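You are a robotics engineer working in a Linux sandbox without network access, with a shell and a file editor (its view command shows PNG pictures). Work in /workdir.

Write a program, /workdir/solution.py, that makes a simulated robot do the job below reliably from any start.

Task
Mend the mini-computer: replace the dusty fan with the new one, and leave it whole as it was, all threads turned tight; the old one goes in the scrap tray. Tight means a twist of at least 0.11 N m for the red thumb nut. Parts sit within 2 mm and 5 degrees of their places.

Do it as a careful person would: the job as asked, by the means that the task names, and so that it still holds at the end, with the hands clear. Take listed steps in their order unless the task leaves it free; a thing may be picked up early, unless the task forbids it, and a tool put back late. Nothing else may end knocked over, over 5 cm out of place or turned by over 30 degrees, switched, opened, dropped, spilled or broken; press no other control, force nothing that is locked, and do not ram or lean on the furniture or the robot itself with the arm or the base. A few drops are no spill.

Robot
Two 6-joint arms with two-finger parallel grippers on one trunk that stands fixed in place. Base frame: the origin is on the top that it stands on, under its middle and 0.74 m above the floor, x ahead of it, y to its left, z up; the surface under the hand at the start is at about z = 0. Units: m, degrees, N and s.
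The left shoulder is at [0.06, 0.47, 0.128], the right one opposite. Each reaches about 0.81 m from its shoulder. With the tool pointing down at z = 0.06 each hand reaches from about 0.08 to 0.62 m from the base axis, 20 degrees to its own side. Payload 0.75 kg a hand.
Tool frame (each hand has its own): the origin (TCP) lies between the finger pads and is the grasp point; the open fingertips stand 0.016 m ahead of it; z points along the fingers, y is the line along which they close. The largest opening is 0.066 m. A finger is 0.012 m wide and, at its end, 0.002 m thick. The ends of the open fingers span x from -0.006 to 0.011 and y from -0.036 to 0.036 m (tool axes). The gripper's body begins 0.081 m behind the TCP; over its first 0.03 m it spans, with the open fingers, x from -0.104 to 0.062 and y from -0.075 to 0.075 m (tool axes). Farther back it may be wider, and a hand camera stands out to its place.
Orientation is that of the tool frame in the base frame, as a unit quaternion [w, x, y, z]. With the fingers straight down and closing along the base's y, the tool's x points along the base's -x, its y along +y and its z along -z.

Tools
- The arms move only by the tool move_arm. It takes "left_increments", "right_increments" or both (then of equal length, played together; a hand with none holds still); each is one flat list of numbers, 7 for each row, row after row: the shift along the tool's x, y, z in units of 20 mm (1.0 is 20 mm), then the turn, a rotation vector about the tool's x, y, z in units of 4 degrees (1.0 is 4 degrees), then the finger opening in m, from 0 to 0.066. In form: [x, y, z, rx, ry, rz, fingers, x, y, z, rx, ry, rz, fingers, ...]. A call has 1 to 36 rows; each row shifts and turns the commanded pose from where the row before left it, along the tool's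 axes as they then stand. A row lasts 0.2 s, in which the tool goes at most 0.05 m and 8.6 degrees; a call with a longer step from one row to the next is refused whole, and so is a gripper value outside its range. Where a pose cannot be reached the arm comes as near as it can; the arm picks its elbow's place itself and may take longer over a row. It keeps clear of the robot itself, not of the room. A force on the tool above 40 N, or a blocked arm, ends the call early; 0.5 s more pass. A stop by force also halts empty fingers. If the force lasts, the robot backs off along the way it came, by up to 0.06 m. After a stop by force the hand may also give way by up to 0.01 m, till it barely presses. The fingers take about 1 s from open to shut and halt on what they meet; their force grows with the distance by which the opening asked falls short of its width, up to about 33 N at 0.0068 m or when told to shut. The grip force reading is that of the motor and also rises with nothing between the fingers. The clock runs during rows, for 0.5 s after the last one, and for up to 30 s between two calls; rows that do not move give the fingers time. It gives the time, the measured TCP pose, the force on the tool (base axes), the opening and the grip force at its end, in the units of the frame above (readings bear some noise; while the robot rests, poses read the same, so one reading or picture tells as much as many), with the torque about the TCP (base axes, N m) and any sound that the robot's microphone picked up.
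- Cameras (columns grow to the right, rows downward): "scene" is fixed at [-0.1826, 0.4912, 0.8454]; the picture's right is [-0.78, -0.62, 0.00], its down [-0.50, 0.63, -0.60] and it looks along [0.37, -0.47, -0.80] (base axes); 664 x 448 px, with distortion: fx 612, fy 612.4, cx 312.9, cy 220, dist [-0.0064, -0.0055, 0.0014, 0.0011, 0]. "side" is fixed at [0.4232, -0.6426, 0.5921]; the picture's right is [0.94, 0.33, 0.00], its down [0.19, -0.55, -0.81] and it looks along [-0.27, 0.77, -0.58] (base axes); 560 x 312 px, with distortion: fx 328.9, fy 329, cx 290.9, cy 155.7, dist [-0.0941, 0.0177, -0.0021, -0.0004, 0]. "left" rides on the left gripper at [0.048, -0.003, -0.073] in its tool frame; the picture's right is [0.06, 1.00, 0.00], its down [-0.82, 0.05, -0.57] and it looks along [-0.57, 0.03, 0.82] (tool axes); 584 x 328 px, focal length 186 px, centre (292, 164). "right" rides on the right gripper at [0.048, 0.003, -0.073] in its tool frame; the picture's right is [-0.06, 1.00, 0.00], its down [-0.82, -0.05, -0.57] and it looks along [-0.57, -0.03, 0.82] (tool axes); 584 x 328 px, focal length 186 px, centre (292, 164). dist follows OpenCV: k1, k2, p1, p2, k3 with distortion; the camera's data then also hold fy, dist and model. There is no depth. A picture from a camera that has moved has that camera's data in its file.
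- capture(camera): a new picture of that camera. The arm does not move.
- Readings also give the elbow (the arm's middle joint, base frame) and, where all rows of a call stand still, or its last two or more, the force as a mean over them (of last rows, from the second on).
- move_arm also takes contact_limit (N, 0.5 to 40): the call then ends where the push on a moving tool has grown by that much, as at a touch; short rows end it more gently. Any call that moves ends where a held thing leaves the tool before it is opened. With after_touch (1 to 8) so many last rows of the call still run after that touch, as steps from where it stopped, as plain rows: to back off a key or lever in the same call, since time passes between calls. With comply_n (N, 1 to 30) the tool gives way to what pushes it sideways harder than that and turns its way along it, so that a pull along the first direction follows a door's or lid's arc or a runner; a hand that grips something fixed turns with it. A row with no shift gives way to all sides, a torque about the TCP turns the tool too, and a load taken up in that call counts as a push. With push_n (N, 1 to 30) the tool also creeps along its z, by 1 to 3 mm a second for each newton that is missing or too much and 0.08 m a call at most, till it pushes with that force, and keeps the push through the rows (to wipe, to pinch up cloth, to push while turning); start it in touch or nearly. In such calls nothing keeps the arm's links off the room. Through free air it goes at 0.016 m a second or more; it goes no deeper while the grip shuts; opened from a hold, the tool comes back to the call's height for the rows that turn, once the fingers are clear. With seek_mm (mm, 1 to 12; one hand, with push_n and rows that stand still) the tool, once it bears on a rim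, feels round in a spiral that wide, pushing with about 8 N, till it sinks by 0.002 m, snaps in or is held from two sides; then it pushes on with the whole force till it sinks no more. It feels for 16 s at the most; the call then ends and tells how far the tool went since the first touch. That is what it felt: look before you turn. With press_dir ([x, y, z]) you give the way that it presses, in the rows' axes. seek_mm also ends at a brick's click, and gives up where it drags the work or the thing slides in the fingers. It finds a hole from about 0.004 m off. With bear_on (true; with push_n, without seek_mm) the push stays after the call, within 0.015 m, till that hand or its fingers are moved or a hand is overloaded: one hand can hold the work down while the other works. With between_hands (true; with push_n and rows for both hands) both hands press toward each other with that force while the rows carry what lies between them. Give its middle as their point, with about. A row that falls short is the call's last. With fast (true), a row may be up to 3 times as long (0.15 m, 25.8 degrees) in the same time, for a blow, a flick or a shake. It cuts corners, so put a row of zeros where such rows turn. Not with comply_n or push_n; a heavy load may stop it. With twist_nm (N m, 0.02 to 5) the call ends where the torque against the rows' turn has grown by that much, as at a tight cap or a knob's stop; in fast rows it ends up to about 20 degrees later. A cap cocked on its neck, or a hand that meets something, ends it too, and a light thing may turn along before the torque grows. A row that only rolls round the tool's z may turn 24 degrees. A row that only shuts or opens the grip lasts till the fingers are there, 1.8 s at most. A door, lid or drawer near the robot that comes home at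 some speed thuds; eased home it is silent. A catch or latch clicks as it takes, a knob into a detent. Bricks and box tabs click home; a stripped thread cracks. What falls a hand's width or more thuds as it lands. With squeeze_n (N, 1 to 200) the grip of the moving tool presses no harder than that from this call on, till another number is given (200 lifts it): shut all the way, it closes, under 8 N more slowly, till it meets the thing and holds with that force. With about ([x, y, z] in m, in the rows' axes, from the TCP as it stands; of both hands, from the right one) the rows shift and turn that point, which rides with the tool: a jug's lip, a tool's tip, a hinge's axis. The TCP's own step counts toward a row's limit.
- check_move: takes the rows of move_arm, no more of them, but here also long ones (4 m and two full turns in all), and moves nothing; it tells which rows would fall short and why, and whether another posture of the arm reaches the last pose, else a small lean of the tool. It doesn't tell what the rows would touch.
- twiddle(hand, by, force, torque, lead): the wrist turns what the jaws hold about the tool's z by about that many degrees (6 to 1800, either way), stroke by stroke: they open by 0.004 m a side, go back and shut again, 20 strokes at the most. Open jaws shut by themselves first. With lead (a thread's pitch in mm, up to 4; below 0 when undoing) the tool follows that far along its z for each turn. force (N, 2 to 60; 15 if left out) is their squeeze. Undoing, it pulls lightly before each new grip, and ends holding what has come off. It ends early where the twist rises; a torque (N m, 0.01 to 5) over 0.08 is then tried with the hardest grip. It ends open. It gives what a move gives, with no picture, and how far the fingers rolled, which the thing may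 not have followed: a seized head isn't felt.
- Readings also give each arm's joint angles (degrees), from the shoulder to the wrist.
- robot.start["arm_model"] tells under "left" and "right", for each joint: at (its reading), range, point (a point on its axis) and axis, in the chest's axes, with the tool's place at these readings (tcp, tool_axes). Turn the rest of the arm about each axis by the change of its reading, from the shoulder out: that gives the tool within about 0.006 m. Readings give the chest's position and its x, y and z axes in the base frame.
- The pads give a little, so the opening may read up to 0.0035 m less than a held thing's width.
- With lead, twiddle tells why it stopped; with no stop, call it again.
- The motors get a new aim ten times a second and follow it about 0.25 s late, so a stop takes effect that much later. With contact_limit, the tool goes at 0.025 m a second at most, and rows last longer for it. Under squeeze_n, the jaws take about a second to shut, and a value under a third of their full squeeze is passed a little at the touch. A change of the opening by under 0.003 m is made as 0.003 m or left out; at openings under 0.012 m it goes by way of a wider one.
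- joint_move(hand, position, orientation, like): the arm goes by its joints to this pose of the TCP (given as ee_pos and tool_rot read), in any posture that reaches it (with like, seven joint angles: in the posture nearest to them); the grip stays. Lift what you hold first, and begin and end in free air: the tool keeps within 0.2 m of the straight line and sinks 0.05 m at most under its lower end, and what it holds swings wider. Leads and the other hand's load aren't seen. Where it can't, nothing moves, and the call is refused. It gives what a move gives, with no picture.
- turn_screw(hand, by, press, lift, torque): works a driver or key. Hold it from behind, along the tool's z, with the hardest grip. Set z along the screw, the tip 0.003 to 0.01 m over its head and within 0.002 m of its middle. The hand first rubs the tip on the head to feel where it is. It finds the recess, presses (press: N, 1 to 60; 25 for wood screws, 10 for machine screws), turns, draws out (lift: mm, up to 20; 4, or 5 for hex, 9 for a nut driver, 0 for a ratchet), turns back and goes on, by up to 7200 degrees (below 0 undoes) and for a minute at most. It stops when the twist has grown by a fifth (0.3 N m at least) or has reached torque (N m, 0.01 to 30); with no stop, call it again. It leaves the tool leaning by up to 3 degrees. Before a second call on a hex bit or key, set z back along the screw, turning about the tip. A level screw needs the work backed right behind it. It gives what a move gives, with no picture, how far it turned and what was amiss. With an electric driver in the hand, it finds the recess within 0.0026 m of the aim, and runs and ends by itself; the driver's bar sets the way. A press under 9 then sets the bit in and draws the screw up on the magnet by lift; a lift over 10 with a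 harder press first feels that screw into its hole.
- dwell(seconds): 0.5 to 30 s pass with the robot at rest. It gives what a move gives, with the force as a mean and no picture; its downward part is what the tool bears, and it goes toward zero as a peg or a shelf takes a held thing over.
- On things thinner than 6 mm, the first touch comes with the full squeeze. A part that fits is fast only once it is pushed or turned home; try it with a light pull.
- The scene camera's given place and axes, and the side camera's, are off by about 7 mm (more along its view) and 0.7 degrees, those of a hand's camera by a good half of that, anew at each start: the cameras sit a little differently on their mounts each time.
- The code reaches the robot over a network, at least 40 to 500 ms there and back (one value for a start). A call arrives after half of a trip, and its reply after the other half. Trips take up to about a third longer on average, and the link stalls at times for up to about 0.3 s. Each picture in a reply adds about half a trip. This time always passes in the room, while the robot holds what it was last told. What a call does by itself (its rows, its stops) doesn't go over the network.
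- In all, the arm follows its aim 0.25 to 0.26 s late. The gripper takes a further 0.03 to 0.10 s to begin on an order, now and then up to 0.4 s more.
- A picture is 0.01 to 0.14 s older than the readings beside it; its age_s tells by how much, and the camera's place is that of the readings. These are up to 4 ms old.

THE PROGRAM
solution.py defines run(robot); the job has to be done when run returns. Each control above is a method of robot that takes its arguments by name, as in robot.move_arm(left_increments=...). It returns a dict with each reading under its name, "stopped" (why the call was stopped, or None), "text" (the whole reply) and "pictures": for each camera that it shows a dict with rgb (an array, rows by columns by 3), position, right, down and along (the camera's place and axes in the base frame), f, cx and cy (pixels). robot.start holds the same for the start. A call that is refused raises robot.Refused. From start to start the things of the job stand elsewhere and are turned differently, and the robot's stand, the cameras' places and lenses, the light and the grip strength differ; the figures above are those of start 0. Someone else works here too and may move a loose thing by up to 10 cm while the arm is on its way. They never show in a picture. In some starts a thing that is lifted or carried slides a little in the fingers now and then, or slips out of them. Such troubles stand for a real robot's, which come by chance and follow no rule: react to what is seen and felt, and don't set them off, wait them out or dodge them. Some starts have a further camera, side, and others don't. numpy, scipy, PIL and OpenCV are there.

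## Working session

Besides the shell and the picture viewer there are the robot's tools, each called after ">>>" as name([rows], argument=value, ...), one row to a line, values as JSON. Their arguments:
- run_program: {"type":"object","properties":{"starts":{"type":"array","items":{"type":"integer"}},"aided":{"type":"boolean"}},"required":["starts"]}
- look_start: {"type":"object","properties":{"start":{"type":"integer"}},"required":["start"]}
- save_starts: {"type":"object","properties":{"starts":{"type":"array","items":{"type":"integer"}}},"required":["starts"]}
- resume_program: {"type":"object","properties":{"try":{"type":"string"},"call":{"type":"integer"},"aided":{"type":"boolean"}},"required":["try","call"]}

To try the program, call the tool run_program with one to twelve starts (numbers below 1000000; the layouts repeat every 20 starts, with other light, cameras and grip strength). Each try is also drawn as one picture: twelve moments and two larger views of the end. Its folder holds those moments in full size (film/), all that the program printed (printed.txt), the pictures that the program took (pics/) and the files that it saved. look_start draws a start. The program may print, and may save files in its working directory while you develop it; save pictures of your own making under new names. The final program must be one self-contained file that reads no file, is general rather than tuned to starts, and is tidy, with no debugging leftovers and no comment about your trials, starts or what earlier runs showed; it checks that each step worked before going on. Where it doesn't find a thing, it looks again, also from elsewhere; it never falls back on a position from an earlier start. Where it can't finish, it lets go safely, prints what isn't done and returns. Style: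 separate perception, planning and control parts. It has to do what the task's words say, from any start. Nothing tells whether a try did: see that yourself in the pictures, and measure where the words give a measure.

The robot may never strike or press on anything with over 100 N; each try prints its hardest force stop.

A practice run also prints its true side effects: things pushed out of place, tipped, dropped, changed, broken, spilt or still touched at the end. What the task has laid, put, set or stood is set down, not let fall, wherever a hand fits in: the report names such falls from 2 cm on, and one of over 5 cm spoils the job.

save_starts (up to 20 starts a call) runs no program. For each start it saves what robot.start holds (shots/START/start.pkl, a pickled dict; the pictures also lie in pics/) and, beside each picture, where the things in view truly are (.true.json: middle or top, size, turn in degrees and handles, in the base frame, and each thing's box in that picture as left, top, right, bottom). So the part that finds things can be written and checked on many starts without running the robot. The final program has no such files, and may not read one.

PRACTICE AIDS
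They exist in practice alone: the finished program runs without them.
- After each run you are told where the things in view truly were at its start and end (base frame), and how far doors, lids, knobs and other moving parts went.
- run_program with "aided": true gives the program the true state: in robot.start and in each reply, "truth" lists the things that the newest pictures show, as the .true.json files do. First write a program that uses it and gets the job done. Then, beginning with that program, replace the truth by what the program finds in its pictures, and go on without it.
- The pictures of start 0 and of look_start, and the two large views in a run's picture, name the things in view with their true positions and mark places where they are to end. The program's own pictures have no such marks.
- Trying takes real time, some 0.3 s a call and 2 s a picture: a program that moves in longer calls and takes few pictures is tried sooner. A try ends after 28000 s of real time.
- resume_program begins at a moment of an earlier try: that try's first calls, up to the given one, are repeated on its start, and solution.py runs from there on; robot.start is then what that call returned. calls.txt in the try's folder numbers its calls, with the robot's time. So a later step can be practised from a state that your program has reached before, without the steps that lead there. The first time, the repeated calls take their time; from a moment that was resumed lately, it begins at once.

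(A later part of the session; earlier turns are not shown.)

```bash
cd /workdir && cat src/b_perception.py
```

```text
# ---------------------------------------------------------------------------------------------------------------------
# Perception: pictures
# ---------------------------------------------------------------------------------------------------------------------

# Tests on log(red / green), log(blue / green) and brightness.
COLOURS = {
    "table": lambda r, b, lit: (b - r > 0.17) & (b > -0.01) & (b < 0.3) & (r < -0.1) & (lit > 40),
    "grey": lambda r, b, lit: (abs(r) < 0.13) & (abs(b) < 0.13) & (lit > 45),
    "white": lambda r, b, lit: (abs(r) < 0.16) & (abs(b) < 0.2) & (lit > 135),
    "red": lambda r, b, lit: (r > 0.42) & (b > -0.25),
    "pink": lambda r, b, lit: (r > 0.12) & (r < 0.46) & (abs(b) < 0.16) & (lit > 70),
    "blue": lambda r, b, lit: (b > 0.3) & (r < 0.0),
    "green": lambda r, b, lit: (r < -0.07) & (b < -0.05),
    "tan": lambda r, b, lit: (r > 0.0) & (r < 0.35) & (b < -0.1),
}

# Weights on red, green, blue and colourfulness: what rises across an edge.
LIGHT = np.array([0.3, 0.55, 0.15, 0.0])
VIVID = np.array([0.3, 0.55, 0.15, 1.0])
WARM = np.array([1.0, 0.0, -0.5, 0.0])
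COOL = np.array([-0.5, 0.0, 1.0, 0.0])
REDDISH = np.array([1.0, -1.0, 0.0, 0.0])
DEEP_RED = np.array([0.35, -0.7, -0.3, 0.0])
BLUISH = np.array([0.0, -1.0, 1.0, 0.0])
GREENISH = np.array([-1.0, 2.0, -1.0, 0.0])


def fixed_cameras(robot):
    return [name for name in ("scene", "side") if name in robot.start["pictures"]]


class View:
    """A picture with its camera, and a mask of the pixels that the hand or its load hides."""

    def __init__(self, picture):
        rgb = np.asarray(picture["rgb"], np.float32)
        self.image = np.dstack([rgb, rgb.max(2) - rgb.min(2)])
        self.hidden = np.zeros(rgb.shape[:2], np.uint8)
        self.focal = np.array([picture["f"], picture.get("fy", picture["f"])], float)
        self.centre = np.array([picture["cx"], picture["cy"]], float) - 0.5
        self.distortion = np.array(picture.get("dist", np.zeros(5)), float)
        self.camera = pose(nearest_rotation([picture["right"], picture["down"], picture["along"]]), picture["position"])

    def placed(self, camera):
        """The same picture with the camera given in another frame."""
        other = copy.copy(self)
        other.camera = camera
        return other

    def project(self, points):
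        local = carry(inverse(self.camera), points)
        x, y = np.moveaxis(local[..., :2] / np.maximum(local[..., 2:], MM), -1, 0)
        if self.distortion.any():
            k1, k2, p1, p2, k3 = self.distortion
            r2 = np.minimum(x * x + y * y, 2.0)
            gain = 1 + r2 * (k1 + r2 * (k2 + r2 * k3))
            x, y = (x * gain + 2 * p1 * x * y + p2 * (r2 + 2 * x * x),
                    y * gain + 2 * p2 * x * y + p1 * (r2 + 2 * y * y))
        return np.stack([x, y], -1) * self.focal + self.centre

    def sample(self, pixels, image=None):
        return cv2.remap(self.image if image is None else image, pixels.astype(np.float32), None, cv2.INTER_LINEAR,
                         borderMode=cv2.BORDER_REPLICATE)

    def shows(self, pixels):
        limit = np.array(self.hidden.shape[::-1]) - 3
        index = np.clip(pixels, 0, limit).round().astype(int)
        return ((pixels > 2) & (pixels < limit)).all(-1) & (self.hidden[index[..., 1], index[..., 0]] == 0)

    def hide(self, pixels, margin=2):
        outline = cv2.convexHull(np.clip(pixels, -5000, 5000).round().astype(np.int32))
        cv2.fillConvexPoly(self.hidden, outline, 1)
        cv2.polylines(self.hidden, [outline], True, 1, 2 * margin + 1)

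    def colour_maps(self, xs, ys, height):
        """For a level grid of points: which of them show, and which have each colour."""
        pixels = self.project(grid(xs, ys, [height]).reshape(len(xs), len(ys), 3))
        rgb = self.sample(pixels, cv2.GaussianBlur(self.image, (0, 0), 0.6))
        red, green, blue = np.moveaxis(np.log(rgb[..., :3] + 8), -1, 0)
        shown = self.shows(pixels)
        return shown, {name: test(red - green, blue - green, rgb @ LIGHT) & shown for name, test in COLOURS.items()}


# ---------------------------------------------------------------------------------------------------------------------
# Perception: what the things look like
# ---------------------------------------------------------------------------------------------------------------------

Edges = namedtuple("Edges", "point along rising facing weights fine")


def pick(edges, chosen):
    return Edges(*(column[chosen] for column in edges))


class Shape:
    """The look of a thing, built from millimetres; its origin lies under its middle.

    Coloured patches in its top plane say roughly where it is; its edges then give the exact pose. `roughness` is by
    how many pixels they may stray from their line, and `clear` the share of them that match in a clear sighting.
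    """

    def __init__(self, name, size, top, symmetry, clear=0.75, roughness=0.4):
        self.name, self.size, self.top, self.symmetry = name, np.array(size) * MM, top * MM, symmetry
        self.clear, self.roughness = clear, roughness
        self.rows, self.patches, self.blocks = [], [], []

    def edge(self, points, along, rising, weights, facing=(0, 0, 0), fine=False):
        """Edge points; the weighted colour rises toward `rising`, and they show from the `facing` side only."""
        count = len(points)
        columns = [np.broadcast_to(np.asarray(c, float), (count, np.shape(c)[-1]))
                   for c in (points * MM, along, rising, facing, weights)]
        self.rows.append(columns + [np.full(count, fine)])

    def line(self, start, end, count, rising, weights, **how):
        start, end = np.array(start, float), np.array(end, float)
        self.edge(start + (np.arange(count)[:, None] + 0.5) / count * (end - start), unit(end - start), rising,
                  weights, **how)

    def rectangle(self, middle, half, count, weights, outward=1, facing=0, upward=0.0, corner=4, fine=False):
        for normal in (X, Y, -X, -Y):
            along = np.cross(Z, normal)
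            centre, reach = middle + normal * (abs(normal[:2]) @ half), along * (abs(along[:2]) @ half - corner)
            self.line(centre - reach, centre + reach, count, outward * normal, weights,
                      facing=facing * normal + upward * Z, fine=fine)

    def circle(self, middle, radius, count, weights, outward=1, facing=0, fine=False):
        normal = ring(1, count)
        self.edge(middle + radius * normal, np.cross(Z, normal), outward * normal, weights, facing * normal, fine)

    def patch(self, colours, points):
        self.patches.append((colours.split(), np.array(points, float)[:, :2] * MM))

    def block(self, low, high):
        """A part of the thing that hides the edges behind it."""
        self.blocks.append((np.array(low) * MM, np.array(high) * MM))

    def corners(self, frame):
        return carry(frame, grid((-0.5, 0.5), (-0.5, 0.5), (0, 1)) * self.size)

    def edges_from(self, eye):
        edges = Edges(*map(np.concatenate, zip(*self.rows)))
        sight = edges.point - eye + 1e-9
        clear = (edges.facing * sight).sum(1) <= 0
        for low, high in self.blocks:
            first, second = (low - eye) / sight, (high - eye) / sight
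            enter, leave = np.minimum(first, second).max(1), np.maximum(first, second).min(1)
            clear &= (enter > leave) | (enter > 0.995)
        return pick(edges, clear)


def border(half_x, half_y):
    """Points round a rectangle."""
    return np.vstack([grid((-half_x, half_x), spread(half_y, 10)), grid(spread(half_x, 10), (-half_y, half_y))])


def lid_shape(with_nut):
    shape = Shape("lid", (130, 116, 37), top=23, symmetry=360, clear=0.92)
    shape.rectangle((0, 0, 23), (65, 58), 24, WARM, outward=-1, corner=5)
    for x, side in grid(np.arange(-52, 9, 5), (1, -1)):
        for way in (1, -1):
            shape.line((x + way, 29 * side, 23), (x + way, 49 * side, 23), 3, way * X, LIGHT, fine=True)
            shape.edge(np.array([[x, (39 + 11 * way) * side, 23]]), X, way * side * Y, LIGHT, fine=True)
    shape.block((-58, -23, 23), (14, 23, 38))
    shape.patch("grey", np.vstack([border(60, 54), grid((22, 58), spread(50, 10))]))
    shape.patch("table", border(78, 71))
    if with_nut:
        shape.block((29, -11, 23), (51, 11, 40))
        shape.patch("red", ring(6, 8) + (40, 0, 0))
    else:
        shape.circle((40, 0, 23), 2.8, 12, LIGHT, fine=True)
    return shape


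def case_shape():
    shape = Shape("computer", (130, 116, 30), top=12, symmetry=360, clear=0.8)
    shape.rectangle((0, 0, 10.6), (60, 53), 20, VIVID, outward=-1, facing=-1)
    shape.rectangle((0, 0, 26.6), (65, 58), 20, COOL, facing=-1, upward=0.15, corner=6)
    shape.rectangle((0, 0, 30), (61.8, 55), 20, COOL, facing=-1, upward=-0.7, corner=6)
    shape.rectangle((-16, 0, 10.6), (23.6, 24), 12, REDDISH, outward=-1, facing=1, upward=-0.1, corner=2)
    shape.rectangle((36, 34, 12.6), (15, 11), 8, BLUISH, outward=-1, corner=2)
    shape.rectangle((38, -30, 12.6), (11, 15), 8, GREENISH, corner=2)
    shape.block((-39, -23.5, 0), (7, 23.5, 35))
    for side in (1, -1):
        shape.block((61.5 * side - 1.5, -56, 0), (61.5 * side + 1.5, 56, 29.9))
        shape.block((-63, 54.5 * side - 1.5, 0), (63, 54.5 * side + 1.5, 29.9))
    shape.patch("green", np.vstack([grid(spread(25, 8) - 20, (-42, -34, 34, 42)), grid((20, 30, 50), (-5, 5, 14))]))
    shape.patch("blue table", grid((28, 36, 44), (30, 38)))
    shape.patch("grey", grid((34, 42), (-38, -30, -22)))
    return shape


def fan_shape(name, hub, blades, hub_radius):
    shape = Shape(name, (50, 50, 12), top=12, symmetry=90)
    shape.rectangle((0, 0, 12), (25, 25), 14, VIVID, facing=-1)
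    shape.rectangle((0, 0, 0), (25, 25), 14, VIVID, facing=1)
    shape.circle((0, 0, 11.8), hub_radius, 24, LIGHT, outward=-1)
    shape.circle((0, 0, 12), 23.3, 36, LIGHT, facing=-1, fine=True)
    for x, y in grid((-20, 20), (-20, 20)):
        shape.circle((x, y, 12), 1.8, 8, LIGHT, fine=True)
    shape.patch(hub, np.vstack([ring(2, 3), ring(6, 8)]))
    shape.patch(blades, ring(16, 20))
    shape.patch("table pink green red", ring(43, 28))
    return shape


def nut_shape():
    shape = Shape("thumb nut", (20, 20, 16), top=12, symmetry=0, clear=0.8, roughness=1.0)
    shape.circle((0, 0, 15.05), 9.7, 83, DEEP_RED, outward=-1, facing=-1)
    shape.circle((0, 0, 4.6), 9.45, 59, DEEP_RED, outward=-1, facing=1)
    shape.circle((0, 0, 16), 1.8, 16, LIGHT, fine=True)
    shape.patch("red", np.vstack([ring(4, 6), ring(7, 10)]))
    shape.patch("table grey pink", ring(22, 20))
    shape.patch("table grey pink green", ring(40, 20))
    return shape


def tray_shape():
    shape = Shape("scrap tray", (140, 120, 28), top=14, symmetry=180)
    shape.rectangle((0, 0, 28), (70, 60), 20, REDDISH, outward=-1, facing=-1, corner=10)
    shape.rectangle((0, 0, 1), (70, 60), 20, REDDISH, outward=-1, facing=1, corner=10)
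    shape.patch("red", border(60, 50))
    shape.patch("red", border(35, 25))
    shape.patch("table", border(80, 70))
    return shape


CLOSED_LID, LID, CASE, NUT = lid_shape(with_nut=True), lid_shape(with_nut=False), case_shape(), nut_shape()
NEW_FAN = fan_shape("new fan", "white", "blue", 10.0)
OLD_FAN = fan_shape("dusty fan", "tan", "tan", 10.5)
SCRAP_TRAY = tray_shape()

# One finger in tool axes, with the jaws shut: its sharp edges with the side of the background, and its two solid parts.
FINGER_EDGES = [((3.4, 0, 15.9), (-3.9, -0.3, 16.2), 6, Z), ((-2.6, -0.3, 12.8), (-24.3, -6.25, -47.4), 30, -X),
                ((8.6, -2.3, 14.8), (17.5, -22.3, -30.2), 30, X), ((10.1, -6.35, -43.2), (17.1, -7.1, -50.6), 12, -X),
                ((18.0, -7.6, -55.6), (7.6, -7.6, -55.6), 12, Z), ((19.2, -4.5, -39.0), (26.6, -10.45, -46.4), 10, X)]
FINGER_PARTS = [[(-33, -9, -70), (-3.8, 0, 16.4), (5.2, 0, 16.2), (8.3, -1.7, 16.2), (17.5, -22.3, -30.2),
                 (0, -30, -60)],
                [(19.2, -4.5, -39), (26.6, -10.5, -46.4), (30, -45, -47), (-10, -45, -70), (-10, -9, -66)]]


def finger_shape(gap):
    shape = Shape("fingers", (0, 0, 0), top=0, symmetry=360)
    for side in (1, -1):
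        for start, end, count, rising in FINGER_EDGES:
            start, end = (np.array([start, end]) - Y * gap / MM / 2) * (1, side, 1)
            shape.line(start, end, count, rising, LIGHT)
    return shape


# ---------------------------------------------------------------------------------------------------------------------
# Perception: finding things
# ---------------------------------------------------------------------------------------------------------------------

Sighting = namedtuple("Sighting", "frame share count")
Slack = namedtuple("Slack", "shift turn")
NOTHING = Sighting(None, 0.0, 0)
TABLE_MIDDLE, TABLE_RADIUS = level(x=0.22), 0.5


def better(first, second):
    """The sighting that matches the picture better; the first one if there is little between them."""
    merits = [sighting.share * min(sighting.count, 100) for sighting in (first, second)]
    return second if merits[1] > 1.03 * merits[0] else first


def visible_edges(view, shape, frame):
    return shape.edges_from(carry(inverse(frame), view.camera[:3, 3]))


def edge_pixels(view, edges, frame):
    """Where the edge points fall in the picture, and their normals toward the rising side."""
    pixels = view.project(carry(frame, edges.point))
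    along = unit(view.project(carry(frame, edges.point + 1e-4 * edges.along)) - pixels)
    normals = along[:, ::-1] * (-1, 1)
    rising = view.project(carry(frame, edges.point + 1e-4 * edges.rising)) - pixels
    return pixels, normals * np.where((rising * normals).sum(1) < 0, -1, 1)[:, None]


def nearest_steps(view, pixels, normals, weights, reach):
    """The strongest rise of colour within some pixels along each normal: its place, and whether there is one."""
    steps = spread(reach + 1.0, 0.5)
    line = pixels[:, None] + steps[None, :, None] * normals[:, None]
    sideways = (normals[:, ::-1] * (-0.7, 0.7))[:, None]
    profile = np.einsum("nmc,nc->nm", sum(view.sample(line + k * sideways) for k in (-1, 0, 1)) / 3, weights)
    slope = profile[:, 2:] - profile[:, :-2]
    slope = (slope[:, :-2] + 2 * slope[:, 1:-1] + slope[:, 2:]) / 4
    before, here, after, steps = slope[:, :-2], slope[:, 1:-1], slope[:, 2:], steps[3:-3]
    merit = np.where((here >= before) & (here > after), here, 0) * np.exp(-0.5 * (steps / reach) ** 2)
    best = np.arange(len(pixels)), merit.argmax(1)
    bend = np.minimum(before[best] - 2 * here[best] + after[best], -1e-6)
    offsets = steps[best[1]] + 0.25 * np.clip((before[best] - after[best]) / bend, -1, 1)
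    return pixels + offsets[:, None] * normals, merit[best] > 4


def fit_edges(view, shape, prior, slack, start=None, reaches=(5, 3, 2, 1.5), pivot=None):
    """Move a shape, within some slack of its prior pose, till its edges lie on those of the picture."""
    pivot = carry(prior, shape.top * Z) if pivot is None else pivot
    stiffness = np.diag(np.r_[np.broadcast_to(slack.shift, 3), np.radians(np.broadcast_to(slack.turn, 3))] ** -2.0)
    frame = prior if start is None else start
    change = frame @ inverse(prior)
    state = np.r_[carry(change, pivot) - pivot, rotation_vector(change)]
    for reach in reaches:
        edges = visible_edges(view, shape, frame)
        if reach > 3:
            edges = pick(edges, ~edges.fine)
        if len(edges.point) < 8:
            return NOTHING
        pixels, normals = edge_pixels(view, edges, frame)
        shown = view.shows(pixels)
        targets, found = nearest_steps(view, pixels, normals, edges.weights, max(reach, 2.5 * shape.roughness))
        for step in range(5):
            points = carry(frame, edges.point)
            pixels = view.project(points)
            misses = ((targets - pixels) * normals).sum(1)
            slopes = np.stack([((view.project(points + d) - pixels) * normals).sum(1) for d in np.eye(3) * 1e-5], 1)
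            jacobian = np.c_[slopes, np.cross(points - pivot - state[:3], slopes)] * 1e5
            trust = 4 * (shown & found) / (1 + (misses / max(shape.roughness, 0.5 * reach / (1 + step))) ** 2) ** 2
            state = state + np.linalg.solve(jacobian.T * trust @ jacobian + stiffness,
                                            jacobian.T @ (trust * misses) - stiffness @ state)
            turn = rotation_by(state[3:])
            frame = pose(turn, pivot + state[:3] - turn @ pivot) @ prior
    count = int((shown & found & (abs(misses) < shape.roughness + 0.4)).sum())
    return Sighting(frame, count / max(shown.sum(), 0.15 * len(shown), 30), count)


def fit_slid(view, shape, frame, slack, shifts):
    """The pose of a shape that can only have slid, by about one of some shifts."""
    return functools.reduce(better, (fit_edges(view, shape, pose(None, shift) @ frame, slack) for shift in shifts))


def best_shift(view, shape, frame, shifts, blur):
    """Of many shifts of a shape, the one that puts its bold edges on the most contrast: (contrast, frame)."""
    edges = visible_edges(view, shape, frame)
    edges = pick(edges, ~edges.fine)
    edges = pick(edges, slice(None, None, 1 + len(edges.point) // 110))
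    across = blur * edge_pixels(view, edges, frame)[1]
    image = cv2.GaussianBlur(view.image, (0, 0), 0.6 * blur)
    pixels = view.project(carry(frame, edges.point) + shifts[:, None])
    rises = np.einsum("snc,nc->sn", view.sample(pixels + across, image) - view.sample(pixels - across, image),
                      edges.weights)
    scores = (np.tanh(rises / 25) * view.shows(pixels)).mean(1)
    return scores.max(), pose(None, shifts[scores.argmax()]) @ frame


def colour_candidates(view, shape, around, radius, most=3, possible=lambda frame: True):
    """Possible level poses near a frame where the shape's patches have their colours: (merit, frame), best first."""
    cell = 2 * MM if shape.size[0] < 0.06 else 4 * MM
    rim = 1 + int(max(np.linalg.norm(points, axis=1).max() for _, points in shape.patches) / cell + 0.5)
    steps = spread(radius + rim * cell, cell)
    xs, ys = around[0, 3] + steps, around[1, 3] + steps
    shown, maps = view.colour_maps(xs, ys, around[2, 3] + shape.top)
    layers = [(sum(maps[name] for name in names) > 0) + np.float32(0.35) * ~shown for names, _ in shape.patches]
    yaws = np.arange(0, shape.symmetry, 7.5) if shape.size[0] > 0.06 else [0.0]
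    merits = np.ones((len(yaws),) + shown.shape, np.float32)
    for merit, yaw in zip(merits, yaws):
        for layer, (_, points) in zip(layers, shape.patches):
            kernel = np.zeros((2 * rim + 1,) * 2, np.float32)
            np.add.at(kernel, tuple((points @ level(yaw=yaw)[:2, :2].T / cell).round().astype(int).T + rim), 1)
            merit *= cv2.filter2D(layer, -1, kernel / len(points), borderType=cv2.BORDER_CONSTANT).clip(0)
    merits = merits ** (1 / len(layers)) * (np.hypot(*np.meshgrid(steps, steps)) <= radius)
    found = []
    while len(found) < most and merits.max() > 0.45:
        k, i, j = np.unravel_index(merits.argmax(), merits.shape)
        frame = level(xs[i], ys[j], around[2, 3], yaws[k])
        if possible(frame):
            found.append((float(merits[k, i, j]), frame))
        alike = abs((np.array(yaws) - yaws[k] + 180) % 360 - 180) < 50
        merits[alike] *= np.hypot(*np.meshgrid(xs - xs[i], ys - ys[j], indexing="ij")) > shape.size[0] / 2
    return found


def fit_roughly_placed(view, shape, guess, slack, lean=0):
    """The pose of a shape from a guess that may be off by a centimetre, by some lean, and by any yaw for a fan."""
    turns = np.arange(0, 90, 6) if shape.symmetry == 90 else spread(8 + lean, 4) if shape.symmetry else [0]
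    step, sight = shape.size[0] / 40 + MM, unit(guess[:3, 3] - view.camera[:3, 3])
    shifts = grid(spread(4 * step, step), spread(4 * step, step), [0])
    if np.min(slack.shift) >= MM:
        shifts = (shifts[:, None] + spread(0.016, 0.008)[:, None] * sight).reshape(-1, 3)
    frames = [guess @ pose(rotation_by(tilt), shape.top * Z) @ level(z=-shape.top, yaw=turn)
              for tilt in ring(math.radians(lean), 8 if lean else 1) for turn in turns]
    ranked = sorted((best_shift(view, shape, frame, shifts, 2.5) for frame in frames), key=lambda entry: -entry[0])
    best = NOTHING
    for _, frame in ranked[:5 if lean else 2]:
        rough = fit_edges(view, shape, frame, slack, reaches=(7, 5, 4)).frame
        for nudge in (0, -2.5 * MM, 2.5 * MM) if rough is not None else ():
            best = better(best, fit_edges(view, shape, frame, slack, rough @ level(x=nudge), (3, 2, 2, 1.5)))
    return best


def fit_either_way_round(view, shape, guess, slack, lean=0):
    """As fit_roughly_placed, but a doubtful match is tried once more, also turned end for end."""
    best = first = fit_roughly_placed(view, shape, guess, slack, lean)
    if shape.symmetry == 360 and 0.4 < first.share < shape.clear:
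        for yaw in (0, 180):
            best = better(best, fit_roughly_placed(view, shape, first.frame @ level(yaw=yaw), slack))
    return best


def locate(view, shape, guess, slack, radius):
    """A shape's pose in a picture: where it is thought to be, else wherever it shows within the radius."""
    best = better(fit_edges(view, shape, guess, slack), fit_either_way_round(view, shape, guess, slack))
    if best.share < shape.clear:
        starts = [guess] + [frame for _, frame in colour_candidates(view, shape, guess, radius)]
        for lean, start in list(itertools.product((0, 20) if np.min(slack.turn) > 10 else (0,), starts))[1:]:
            best = better(best, fit_either_way_round(view, shape, start, slack, lean))
            if best.share > shape.clear:
                break
    return best


def search(views, shape, height, slack, possible):
    """The pose of a shape that stands at about some height, at any place that a test deems possible, or None."""
    best, frame = 0.42, None
    for view in views:
        for merit, guess in colour_candidates(view, shape, raised(TABLE_MIDDLE, height), TABLE_RADIUS, 5, possible):
            found = fit_roughly_placed(view, shape, guess, slack) if merit > best else NOTHING
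            if merit * found.share > best:
                best, frame = merit * found.share, found.frame
    return frame


def camera_mount(view, tool, gap):
    """Where a hand camera truly sits on its tool, from how the open fingers show in its picture."""
    own, fingers, nominal = view.placed(np.eye(4)), finger_shape(gap), inverse(view.camera) @ tool
    shifts = grid(spread(9, 1.2), spread(11, 1.2), spread(16, 1.6)) * MM
    start = best_shift(own, fingers, nominal, shifts, 3)[1]
    found = fit_edges(own, fingers, nominal, Slack(5 * MM, 0.35), start, (6, 4, 3, 2, 2), pivot=np.zeros(3))
    return found._replace(frame=inverse(found.frame))


def hide_fingers(view, tool, gap):
    for side in (1, -1):
        for part in FINGER_PARTS:
            view.hide(view.project(carry(tool, (np.array(part) * MM - Y * gap / 2) * (1, side, 1))))


# ---------------------------------------------------------------------------------------------------------------------
# Perception: the loose thumb nut, which may have fallen over
# ---------------------------------------------------------------------------------------------------------------------

# The nut is a knurled wheel on a narrow foot. It can stand, lean on its wheel, lie on its side or be upside down;
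# for each of these tilts, the height of the wheel's middle. Its body is given from that middle.
NUT_RESTS = {0: 10 * MM, 38: 10.7 * MM, 90: 9.8 * MM, 180: 6 * MM}
NUT_BODY = [np.vstack([ring(radius, 24) + z * Z for z in ends]) * MM
            for radius, ends in ((9.6, (-5.5, 5.5)), (4.5, (-10, 0)))]
NutMatch = namedtuple("NutMatch", "likeness tilt frame")


def disc(size):
    return cv2.getStructuringElement(cv2.MORPH_ELLIPSE, (size, size))


def dark_spots(brightness):
    """A map that peaks sharply, at nearly 1, in the middle of each small dark spot."""
    depth = cv2.GaussianBlur(cv2.morphologyEx(brightness, cv2.MORPH_BLACKHAT, disc(15)), (0, 0), 2.5)
    deepest = cv2.dilate(depth, np.ones((41, 41))) + 1e-6
    return (depth / deepest) ** 5 * deepest / (deepest + 0.2)


def nut_template(view, frame, cell):
    """Weights that are up just inside the nut's outline and down just outside it, and the cell that shows its hole."""
    def cells(points):
        return ((view.project(carry(frame, points)) - view.project(frame[:3, 3])) / cell + 44).clip(0, 88)

    mask = np.zeros((89, 89), np.float32)
    for solid in NUT_BODY:
        cv2.fillConvexPoly(mask, cv2.convexHull((8 * cells(solid)).astype(np.int32)), 1, shift=3)
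    weights = 2 * mask - cv2.erode(mask, disc(9)) - cv2.dilate(mask, disc(9))
    top_shows = carry(inverse(frame), view.camera[:3, 3])[2] > 0
    return weights / max(abs(weights).sum(), 1), cells(Z * (5.2 if top_shows else -9.3) * MM).round().astype(int)


def nut_matches(view, place):
    """How well, and where within 8 mm of a place, the nut's outline and hole match for each way that it can rest.

    The frame of a match is level, with its x the way that the nut has fallen.
    """
    middle = carry(place, NUT_RESTS[0] * Z)
    pixel = view.project(middle)
    if not view.shows(pixel):
        return
    cell = 0.4 * MM * view.focal[0] / carry(inverse(view.camera), middle)[2]
    pixels = pixel + cell * np.dstack(np.meshgrid(spread(64, 1), spread(64, 1)))
    red, green = np.moveaxis(np.log(view.sample(pixels)[..., :2] + 8), -1, 0)
    redness = np.clip(4 * (red - green - 0.24), -1, 1) * view.shows(pixels)
    holes = dark_spots(red)
    shift_per_cell = cell * MM * np.linalg.pinv(view.project(middle + MM * np.array([X, Y])) - pixel)
    for tilt, height in NUT_RESTS.items():
        for yaw in range(0, 360 if tilt % 180 else 1, 6):
            frame = with_yaw(place, yaw)
            weights, hole = nut_template(view, frame @ pitched(tilt, height), cell)
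            _, outline, _, best = cv2.minMaxLoc(cv2.matchTemplate(redness, weights, cv2.TM_CCORR))
            shift = (np.array(best) - 20 - (view.project(carry(place, height * Z)) - pixel) / cell) @ shift_per_cell
            yield NutMatch(outline + 0.4 * holes[tuple(hole + best)[::-1]], tilt, level(*shift) @ frame)
```

```bash
cd /workdir && cat src/a_geometry.py src/c_planning.py
```

```text
"""Mend the mini-computer: nut off, lid off, dusty fan to the scrap tray, new fan in, lid on, nut tight.

Parts of this file: geometry, perception, planning, control, and the job that ties them together.
Lengths are in metres. Angles are in degrees, except joint angles, which are in radians.
"""
import contextlib
import copy
import functools
import itertools
import math
from collections import namedtuple

import cv2
import numpy as np
from scipy.spatial.transform import Rotation

MM = 0.001

# ---------------------------------------------------------------------------------------------------------------------
# Geometry
# ---------------------------------------------------------------------------------------------------------------------

X, Y, Z = np.eye(3)


def pose(rotation=None, position=(0, 0, 0)):
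    result = np.eye(4)
    if rotation is not None:
        result[:3, :3] = rotation
    result[:3, 3] = position
    return result


def rotation_by(vector):
    """The rotation matrix of a rotation vector in radians."""
    return cv2.Rodrigues(np.asarray(vector, float))[0]


def rotation_vector(frame):
    return Rotation.from_matrix(frame[:3, :3]).as_rotvec()


def nearest_rotation(axes):
    left, _, right = np.linalg.svd(np.array(axes, float).T)
    return left @ right


def level(x=0.0, y=0.0, z=0.0, yaw=0.0):
    return pose(rotation_by(Z * math.radians(yaw)), (x, y, z))


def pointing_down(x=0.0, y=0.0, z=0.0, yaw=0.0):
    """A tool pose with the fingers straight down and the hand camera looking along the yaw."""
    return level(x, y, z, yaw) @ np.diag([-1.0, 1.0, -1.0, 1.0])


def pitched(angle, height):
    """A frame at some height whose z leans toward the x axis."""
    return pose(rotation_by(Y * math.radians(angle)), height * Z)


def inverse(frame):
    return pose(frame[:3, :3].T, -frame[:3, :3].T @ frame[:3, 3])


def carry(frame, points):
    return np.asarray(points, float) @ frame[:3, :3].T + frame[:3, 3]


def raised(frame, height):
    return level(z=height) @ frame


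def yaw_of(frame):
    return math.degrees(math.atan2(frame[1, 0], frame[0, 0]))


def tilt_of(frame):
    return math.degrees(math.acos(min(1.0, abs(frame[2, 2]))))


def levelled(frame, height):
    return level(frame[0, 3], frame[1, 3], height, yaw_of(frame))


def with_yaw(frame, yaw):
    return level(*frame[:3, 3], yaw)


def offset_between(goal, frame):
    """The shift and the turn (radians) that take a frame to its goal, as six numbers."""
    return np.r_[goal[:3, 3] - frame[:3, 3], rotation_vector(goal @ inverse(frame))]


def apart(first, second):
    """How far two frames lie apart, seen from above."""
    return float(np.linalg.norm((first - second)[:2, 3]))


def turn_between(goal, frame):
    """The turn about the vertical, in degrees, that takes a frame to its goal."""
    return (yaw_of(goal) - yaw_of(frame) + 180) % 360 - 180


def unit(vectors):
    return vectors / np.maximum(np.linalg.norm(vectors, axis=-1, keepdims=True), 1e-12)


def grid(*axes):
    return np.stack(np.meshgrid(*axes, indexing="ij"), -1).reshape(-1, len(axes))


def spread(half, step):
    count = int(half / step + 1e-6)
    return step * np.arange(-count, count + 1)


def ring(radius, count):
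    angles = np.arange(count) * 2 * math.pi / count
    return radius * np.stack([np.cos(angles), np.sin(angles), 0 * angles], 1)


# ---------------------------------------------------------------------------------------------------------------------
# Planning
# ---------------------------------------------------------------------------------------------------------------------

TURNING_JOINTS = [0, 1, 3, 4, 5, 6]
SHOULDER, ELBOW, WRIST, ROLL = 1, 2, [3, 4, 5], 5
GRIPPER_BODY = np.vstack([grid((-104, 66), (-55, -20, 20, 55), [-90]), grid((-60, -20, 20), (-72, 72), [-90])]) * MM
OPEN_FINGERS = np.vstack([grid([0], (-36, 36), [16]), grid((-18, 25), (-55, 0, 55), [-30])]) * MM


class Linkage:
    """The kinematics of one arm, from the robot's own model of it."""

    def __init__(self, model, chest):
        self.home = np.radians(model["at"])[TURNING_JOINTS]
        self.limits = np.radians(model["range"])[TURNING_JOINTS]
        self.axes = unit(np.array(model["axis"])[TURNING_JOINTS]) @ chest[:3, :3].T
        self.pivots = carry(chest, np.array(model["point"])[TURNING_JOINTS])
        self.home_tool = chest @ pose(nearest_rotation(model["tool_axes"]), model["tcp"])
        self.roll_sense = np.sign(self.axes[ROLL] @ self.home_tool[:3, 2])
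        self.axes[ROLL], self.pivots[ROLL] = self.roll_sense * self.home_tool[:3, 2], self.home_tool[:3, 3]

    def tool_and_jacobian(self, joints):
        moved, axes, pivots = np.eye(4), [], []
        for axis, pivot, angle in zip(self.axes, self.pivots, joints - self.home):
            axes.append(moved[:3, :3] @ axis)
            pivots.append(carry(moved, pivot))
            turn = rotation_by(axis * angle)
            moved = moved @ pose(turn, pivot - turn @ pivot)
        tool = moved @ self.home_tool
        return tool, np.c_[np.cross(axes, tool[:3, 3] - pivots), axes].T

    def tool(self, joints):
        return self.tool_and_jacobian(joints)[0]

    def solve(self, goal, joints):
        for _ in range(30):
            tool, jacobian = self.tool_and_jacobian(joints)
            error = offset_between(goal, tool)
            if abs(error).max() < 1e-6:
                break
            step = np.linalg.solve(jacobian.T @ jacobian + 1e-7 * np.eye(6), jacobian.T @ error)
            joints = joints + step * min(1.0, 0.3 / abs(step).max())
        return joints

    def path(self, first, last, pace):
        """Joint angles, one set a row, that ease the tool along a line which bends round the arm's base."""
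        poses = [self.tool(first + (last - first) * share) for share in np.linspace(0, 1, 9)]
        turn = sum(np.linalg.norm(offset_between(*pair)[3:]) for pair in zip(poses, poses[1:]))
        start, way = poses[0][:3, 3], (poses[-1] - poses[0])[:3, 3]
        count = math.ceil(max(np.linalg.norm(way) / pace, math.degrees(turn) / 7.5, 0.1))
        speeds = np.r_[0.25, 0.75, np.ones(count - 2), 0.75, 0.25] if count > 2 else np.ones(count)
        nearest, result = [min(np.linalg.norm(self.outward(end)), 0.27) for end in (start, start + way)], []
        for share in np.cumsum(speeds) / speeds.sum():
            joints, point = first + (last - first) * share, start + way * share
            away = self.outward(point)
            point += unit(away) * max(0.0, np.interp(share, (0, 1), nearest) - np.linalg.norm(away))
            result.append(self.solve(pose(self.tool(joints)[:3, :3], point), joints))
        return result

    def outward(self, point):
        """The level way from the arm's base to a point."""
        return (point - self.pivots[0]) * (1, 1, 0)

    def bearing(self, frame):
        away = self.outward(frame[:3, 3])
        return math.degrees(math.atan2(away[1], away[0]))

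    def posture(self, goal):
        """The joint angles, elbow up, that put the tool at a goal."""
        joints = np.radians([self.axes[0, 2] * self.bearing(goal), 20, 75, 0, 85, 0])
        joints[ROLL] = self.roll_sense * rotation_vector(inverse(self.tool(joints)) @ goal)[2]
        return (self.solve(goal, joints) + math.pi) % (2 * math.pi) - math.pi

    def roll(self, goal):
        """The angle by which the wrist is rolled about the tool's z at a goal."""
        return self.roll_sense * math.degrees(self.posture(goal)[ROLL])

    def upright(self, frame, height, roll=0.0):
        """The tool pointing down above a frame, with the wrist rolled by an angle about the tool's z."""
        return pointing_down(frame[0, 3], frame[1, 3], frame[2, 3] + height, self.bearing(frame) - roll)

    def ease(self, goal):
        """How comfortably a goal is reached, in degrees of spare joint travel; below zero it is out of reach."""
        joints = self.posture(goal)
        if abs(offset_between(goal, self.tool(joints))).max() > MM:
            return -90.0
        spare = np.degrees(np.minimum(joints - self.limits[:, 0], self.limits[:, 1] - joints))
        return float(min(spare[ELBOW] - 20, 3 * (spare.min() - 5), 50))

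    def suits(self, goal, least):
        """Whether a goal is reached with some ease, and with the elbow not so far back that it might meet a wall."""
        return self.ease(goal) >= least and self.posture(goal)[SHOULDER] > math.radians(-17)

    def within_reach(self, goal, least):
        """The goal, drawn toward the middle of the arm's range as far as it takes to suit the arm."""
        away = self.outward(goal[:3, 3])
        drawn = (pose(None, share * (0.35 * unit(away) - away)) @ goal for share in np.linspace(0, 1, 41))
        return next((frame for frame in drawn if self.suits(frame, least)), goal)

    def vantage(self, goal, frame, least):
        """The goal, swung about a frame that it looks at as far as it takes to suit the arm."""
        point, away = frame[:3, 3], self.outward(frame[:3, 3])
        axis = unit(np.cross(Z, away)) * np.sign(0.35 - np.linalg.norm(away))
        turns = (rotation_by(axis * angle) for angle in np.radians(np.arange(0, 41, 2)))
        swung = (pose(turn, point - turn @ point) @ goal for turn in turns)
        return next((frame for frame in swung if self.suits(frame, least)), self.within_reach(goal, least))

    def covers(self, places, least):
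        """At which places on the table the upright tool works with some ease, both low down and raised."""
        radii, ahead = np.arange(0.15, 0.7, 0.01), unit(X * 0.2 - self.pivots[0] * (0, 1, 0))
        suited = [all(self.suits(self.upright(level(*(self.pivots[0] + radius * ahead)[:2]), height), least)
                      for height in (0.02, 0.13)) for radius in radii]
        return np.interp(np.linalg.norm(places - self.pivots[0, :2], axis=1), radii, suited, 0, 0) > 0.5


def rows_between(first, last):
    """The shifts and turns, in move_arm's units and within its limits, that lead from one tool pose to another."""
    step = inverse(first) @ last
    shift, turn = step[:3, 3], np.degrees(rotation_vector(step))
    only_rolls = max(np.linalg.norm(shift), np.linalg.norm(turn[:2])) < 1e-6
    if only_rolls and abs(turn[2]) < 23.5:
        return [[0, 0, 0, 0, 0, turn[2] / 4]]
    count = math.ceil(max(np.linalg.norm(shift) / 0.048, np.linalg.norm(turn) / 8.4))
    return [[*shift @ rotation_by(np.radians(turn) * row / count) / 0.02 / count, *turn / 4 / count]
            for row in range(count)]


def with_fewest_joints(effect, change):
    """A change of joint angles with much the same effect that spares the big, sticky joints a small correction."""
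    if abs(change[[SHOULDER, ELBOW]]).max() > math.radians(4):
        return change
    for used in (WRIST, [0] + WRIST, [ELBOW] + WRIST, [0, ELBOW] + WRIST):
        smaller = np.zeros(6)
        smaller[used] = np.linalg.lstsq(effect[:, used], effect @ change, rcond=None)[0]
        if np.linalg.norm(effect @ (change - smaller)) < 0.7:
            return smaller
    return change


def room_beside(shape, frame, tool):
    """How far the gripper stays from a low thing, below zero if it reaches into it; endless if it is to work on it."""
    points = carry(inverse(frame) @ tool, np.vstack([np.zeros(3), OPEN_FINGERS, GRIPPER_BODY]))
    beside = (abs(points[:, :2]) - shape.size[:2] / 2).max(1)
    return np.maximum(beside, points[:, 2] - shape.size[2]).min() if beside[0] > 0 else math.inf


class Bench:
    """A map of where the bare table has been seen.

    What hides a wide piece of it is taken to be tall. So is the strip behind the robot's mast, which leans back.
    """

    CELL, MAST, WIDE, BERTH = 5 * MM, 0.05, 0.085, 0.10
    XS, YS = np.arange(-0.2, 0.65, CELL), np.arange(-0.55, 0.55, CELL)
    PLACES = grid(XS, YS)

    def __init__(self):
        self.bare = np.zeros((len(self.XS), len(self.YS)), bool)
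        self.from_tall = np.zeros(self.bare.shape)

    def distance_to(self, mask):
        return cv2.distanceTransform((~mask).astype(np.uint8), cv2.DIST_L2, 5) * self.CELL

    def add(self, view):
        table = view.colour_maps(self.XS, self.YS, 0.0)[1]["table"].astype(np.uint8)
        self.bare |= cv2.morphologyEx(cv2.medianBlur(table, 3), cv2.MORPH_OPEN, np.ones((5, 5), np.uint8)) > 0

    def under(self, footprints):
        """The cells that lie under some things, each given by its corners."""
        mask = np.zeros(self.bare.shape, np.uint8)
        for corners in footprints:
            cv2.fillConvexPoly(mask, cv2.convexHull(self.cells(corners)[:, ::-1]), 1)
        return mask > 0

    def find_tall_things(self, low_footprints):
        low = self.bare | self.under(low_footprints)
        tall = ~low & (self.distance_to(self.distance_to(low) > self.WIDE) < 1.4 * self.WIDE)
        from_mast = np.hypot(self.XS[:, None].clip(0), self.YS) - self.MAST
        self.from_tall = np.minimum(self.distance_to(tall) - self.distance_to(~tall), from_mast)

    def cells(self, points):
        index = ((points[..., :2] - self.PLACES[0]) / self.CELL).round().astype(np.int32)
        return index.clip(0, np.array(self.bare.shape) - 1)

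    def elbow_room(self, points):
        """How far each point lies from the nearest tall thing; below zero it is inside one."""
        return self.from_tall[tuple(np.moveaxis(self.cells(points), -1, 0))]

    def room_on_way(self, linkage, start, end, rolls):
        """The least room that the gripper's body has on straight ways between places, as the wrist rolls evenly."""
        shares = np.linspace(0, 1, 13)[:, None]
        places = (start + shares[..., None] * (end - start)) @ (1, 1j)
        yaws = np.angle(places - linkage.pivots[0, :2] @ (1, 1j)) - np.radians(np.interp(shares, (0, 1), rolls))
        body = places + np.exp(1j * yaws) * (GRIPPER_BODY[:, :2] @ (-1, 1j))[:, None, None]
        return self.elbow_room(np.stack([body.real, body.imag], -1)).min((0, 1))

    def detour(self, linkage, start, goal):
        """Where to pass, and roll the wrist, between two tool poses so as to keep off tall things; None if straight."""
        ends, rolls = [start[None, :2, 3], goal[None, :2, 3]], [linkage.roll(start), linkage.roll(goal)]
        at_ends = [self.room_on_way(linkage, end, end, [roll] * 2)[0] for end, roll in zip(ends, rolls)]
        needed = min(0.03, *at_ends) - 0.01
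        straight = self.room_on_way(linkage, *ends, rolls)[0]
        if straight > needed:
            return None
        places = self.PLACES[::7][linkage.covers(self.PLACES[::7], 6)]
        room = np.min([self.room_on_way(linkage, end, places, [roll] * 2) for end, roll in zip(ends, rolls)]
                      + [self.room_on_way(linkage, places, places, rolls)], 0)
        best = (np.minimum(room, needed) - 0.02 * sum(np.linalg.norm(places - end, axis=1) for end in ends)).argmax()
        return level(*places[best]) if room[best] > straight else None

    def spot(self, radius, near, footprints, linkages):
        """A roomy place near a frame where a thing of some radius can stand within the arms' reach, or None."""
        room = self.distance_to(~np.pad(self.bare[1:-1, 1:-1], 1) | self.under(footprints)).ravel() - radius
        merit = np.minimum(room, 0.04) + 0.2 * np.minimum(self.from_tall.ravel(), 0.17)
        merit -= 0.08 * np.linalg.norm(self.PLACES - near[:2, 3], axis=1)
        for ease, margin in ((18, 0.015), (12, 0.01), (8, 0.0)):
            good = (room > margin) & (self.from_tall.ravel() > self.BERTH - 0.015 + margin)
            good &= np.all([linkage.covers(self.PLACES, ease) for linkage in linkages], 0)
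            if good.any():
                return level(*self.PLACES[np.where(good, merit, -1).argmax()])
        return None


class Part:
    """How a part is held, and where it belongs in the computer's frame.

    It meets its pins or stud with its `guide` point when it is `entry` above its seat. `play` is how far it may lie
    from where it is thought to be in the fingers. In setting it down the hand may go `overrun` lower than expected.
    A part with a `tilt` has fallen over by that angle.
    """

    def __init__(self, shape, seat, grips, width, opening, squeeze, play, entry, guide=(0, 0, 0), overrun=0.012,
                 tilt=0):
        self.shape, self.seat, self.grips, self.play, self.overrun = shape, seat, grips, play, overrun
        self.width, self.opening, self.squeeze, self.entry, self.guide = width, opening, squeeze, entry, guide
        self.tilt, self.symmetry = tilt, 360 if tilt % 180 else shape.symmetry

    def variants(self, frame):
        """The poses of the part that are as good as this one."""
        return [frame @ level(yaw=yaw) for yaw in range(0, 360, self.symmetry or 30)]

    def nearest_variant(self, frame, other):
        if not self.symmetry:
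            return frame @ level(yaw=turn_between(other, frame))
        return min(self.variants(frame), key=lambda variant: abs(turn_between(other, variant)))


def fan_part(shape):
    return Part(shape, level(x=-0.016, z=0.023), [pointing_down(z=0.020)], width=0.050, opening=0.066, squeeze=18,
                play=Slack((3 * MM, MM, 2 * MM), (2, 4, 2)), entry=0.012)


def nut_grip(tilt, pitch):
    """A grip across the wheel of a nut that rests at some tilt, with the tool leaning the same way by a pitch."""
    return pitched(pitch, NUT_RESTS[tilt]) @ pointing_down(z=0.0115)


def nut_part(tilt, pitch):
    return Part(NUT, level(x=0.040, z=0.054), [nut_grip(tilt, pitch)], width=0.020, opening=0.036, squeeze=30,
                play=Slack((3 * MM, MM, 2 * MM), 0.5), entry=0.004, overrun=0.006, tilt=tilt)


THE_OLD_FAN, THE_NEW_FAN = fan_part(OLD_FAN), fan_part(NEW_FAN)
THE_LID = Part(LID, level(z=0.027), [pointing_down(-0.008, 0, 0.042, 180), pointing_down(-0.022, 0, 0.042, 0)],
               width=0.043, opening=0.060, squeeze=25, play=Slack((3 * MM, MM, 2 * MM), (2, 4, 2)), entry=0.010,
               guide=(0.040, 0, 0.021))
# A nut that is gripped at one of these stages and set down with the tool at RIGHTING_PITCH comes to rest at the next.
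NUT_STAGES, RIGHTING_PITCH = [nut_part(180, 30), nut_part(90, 12), nut_part(38, 0), nut_part(0, 0)], -40
THE_NUT = NUT_STAGES[-1]
```

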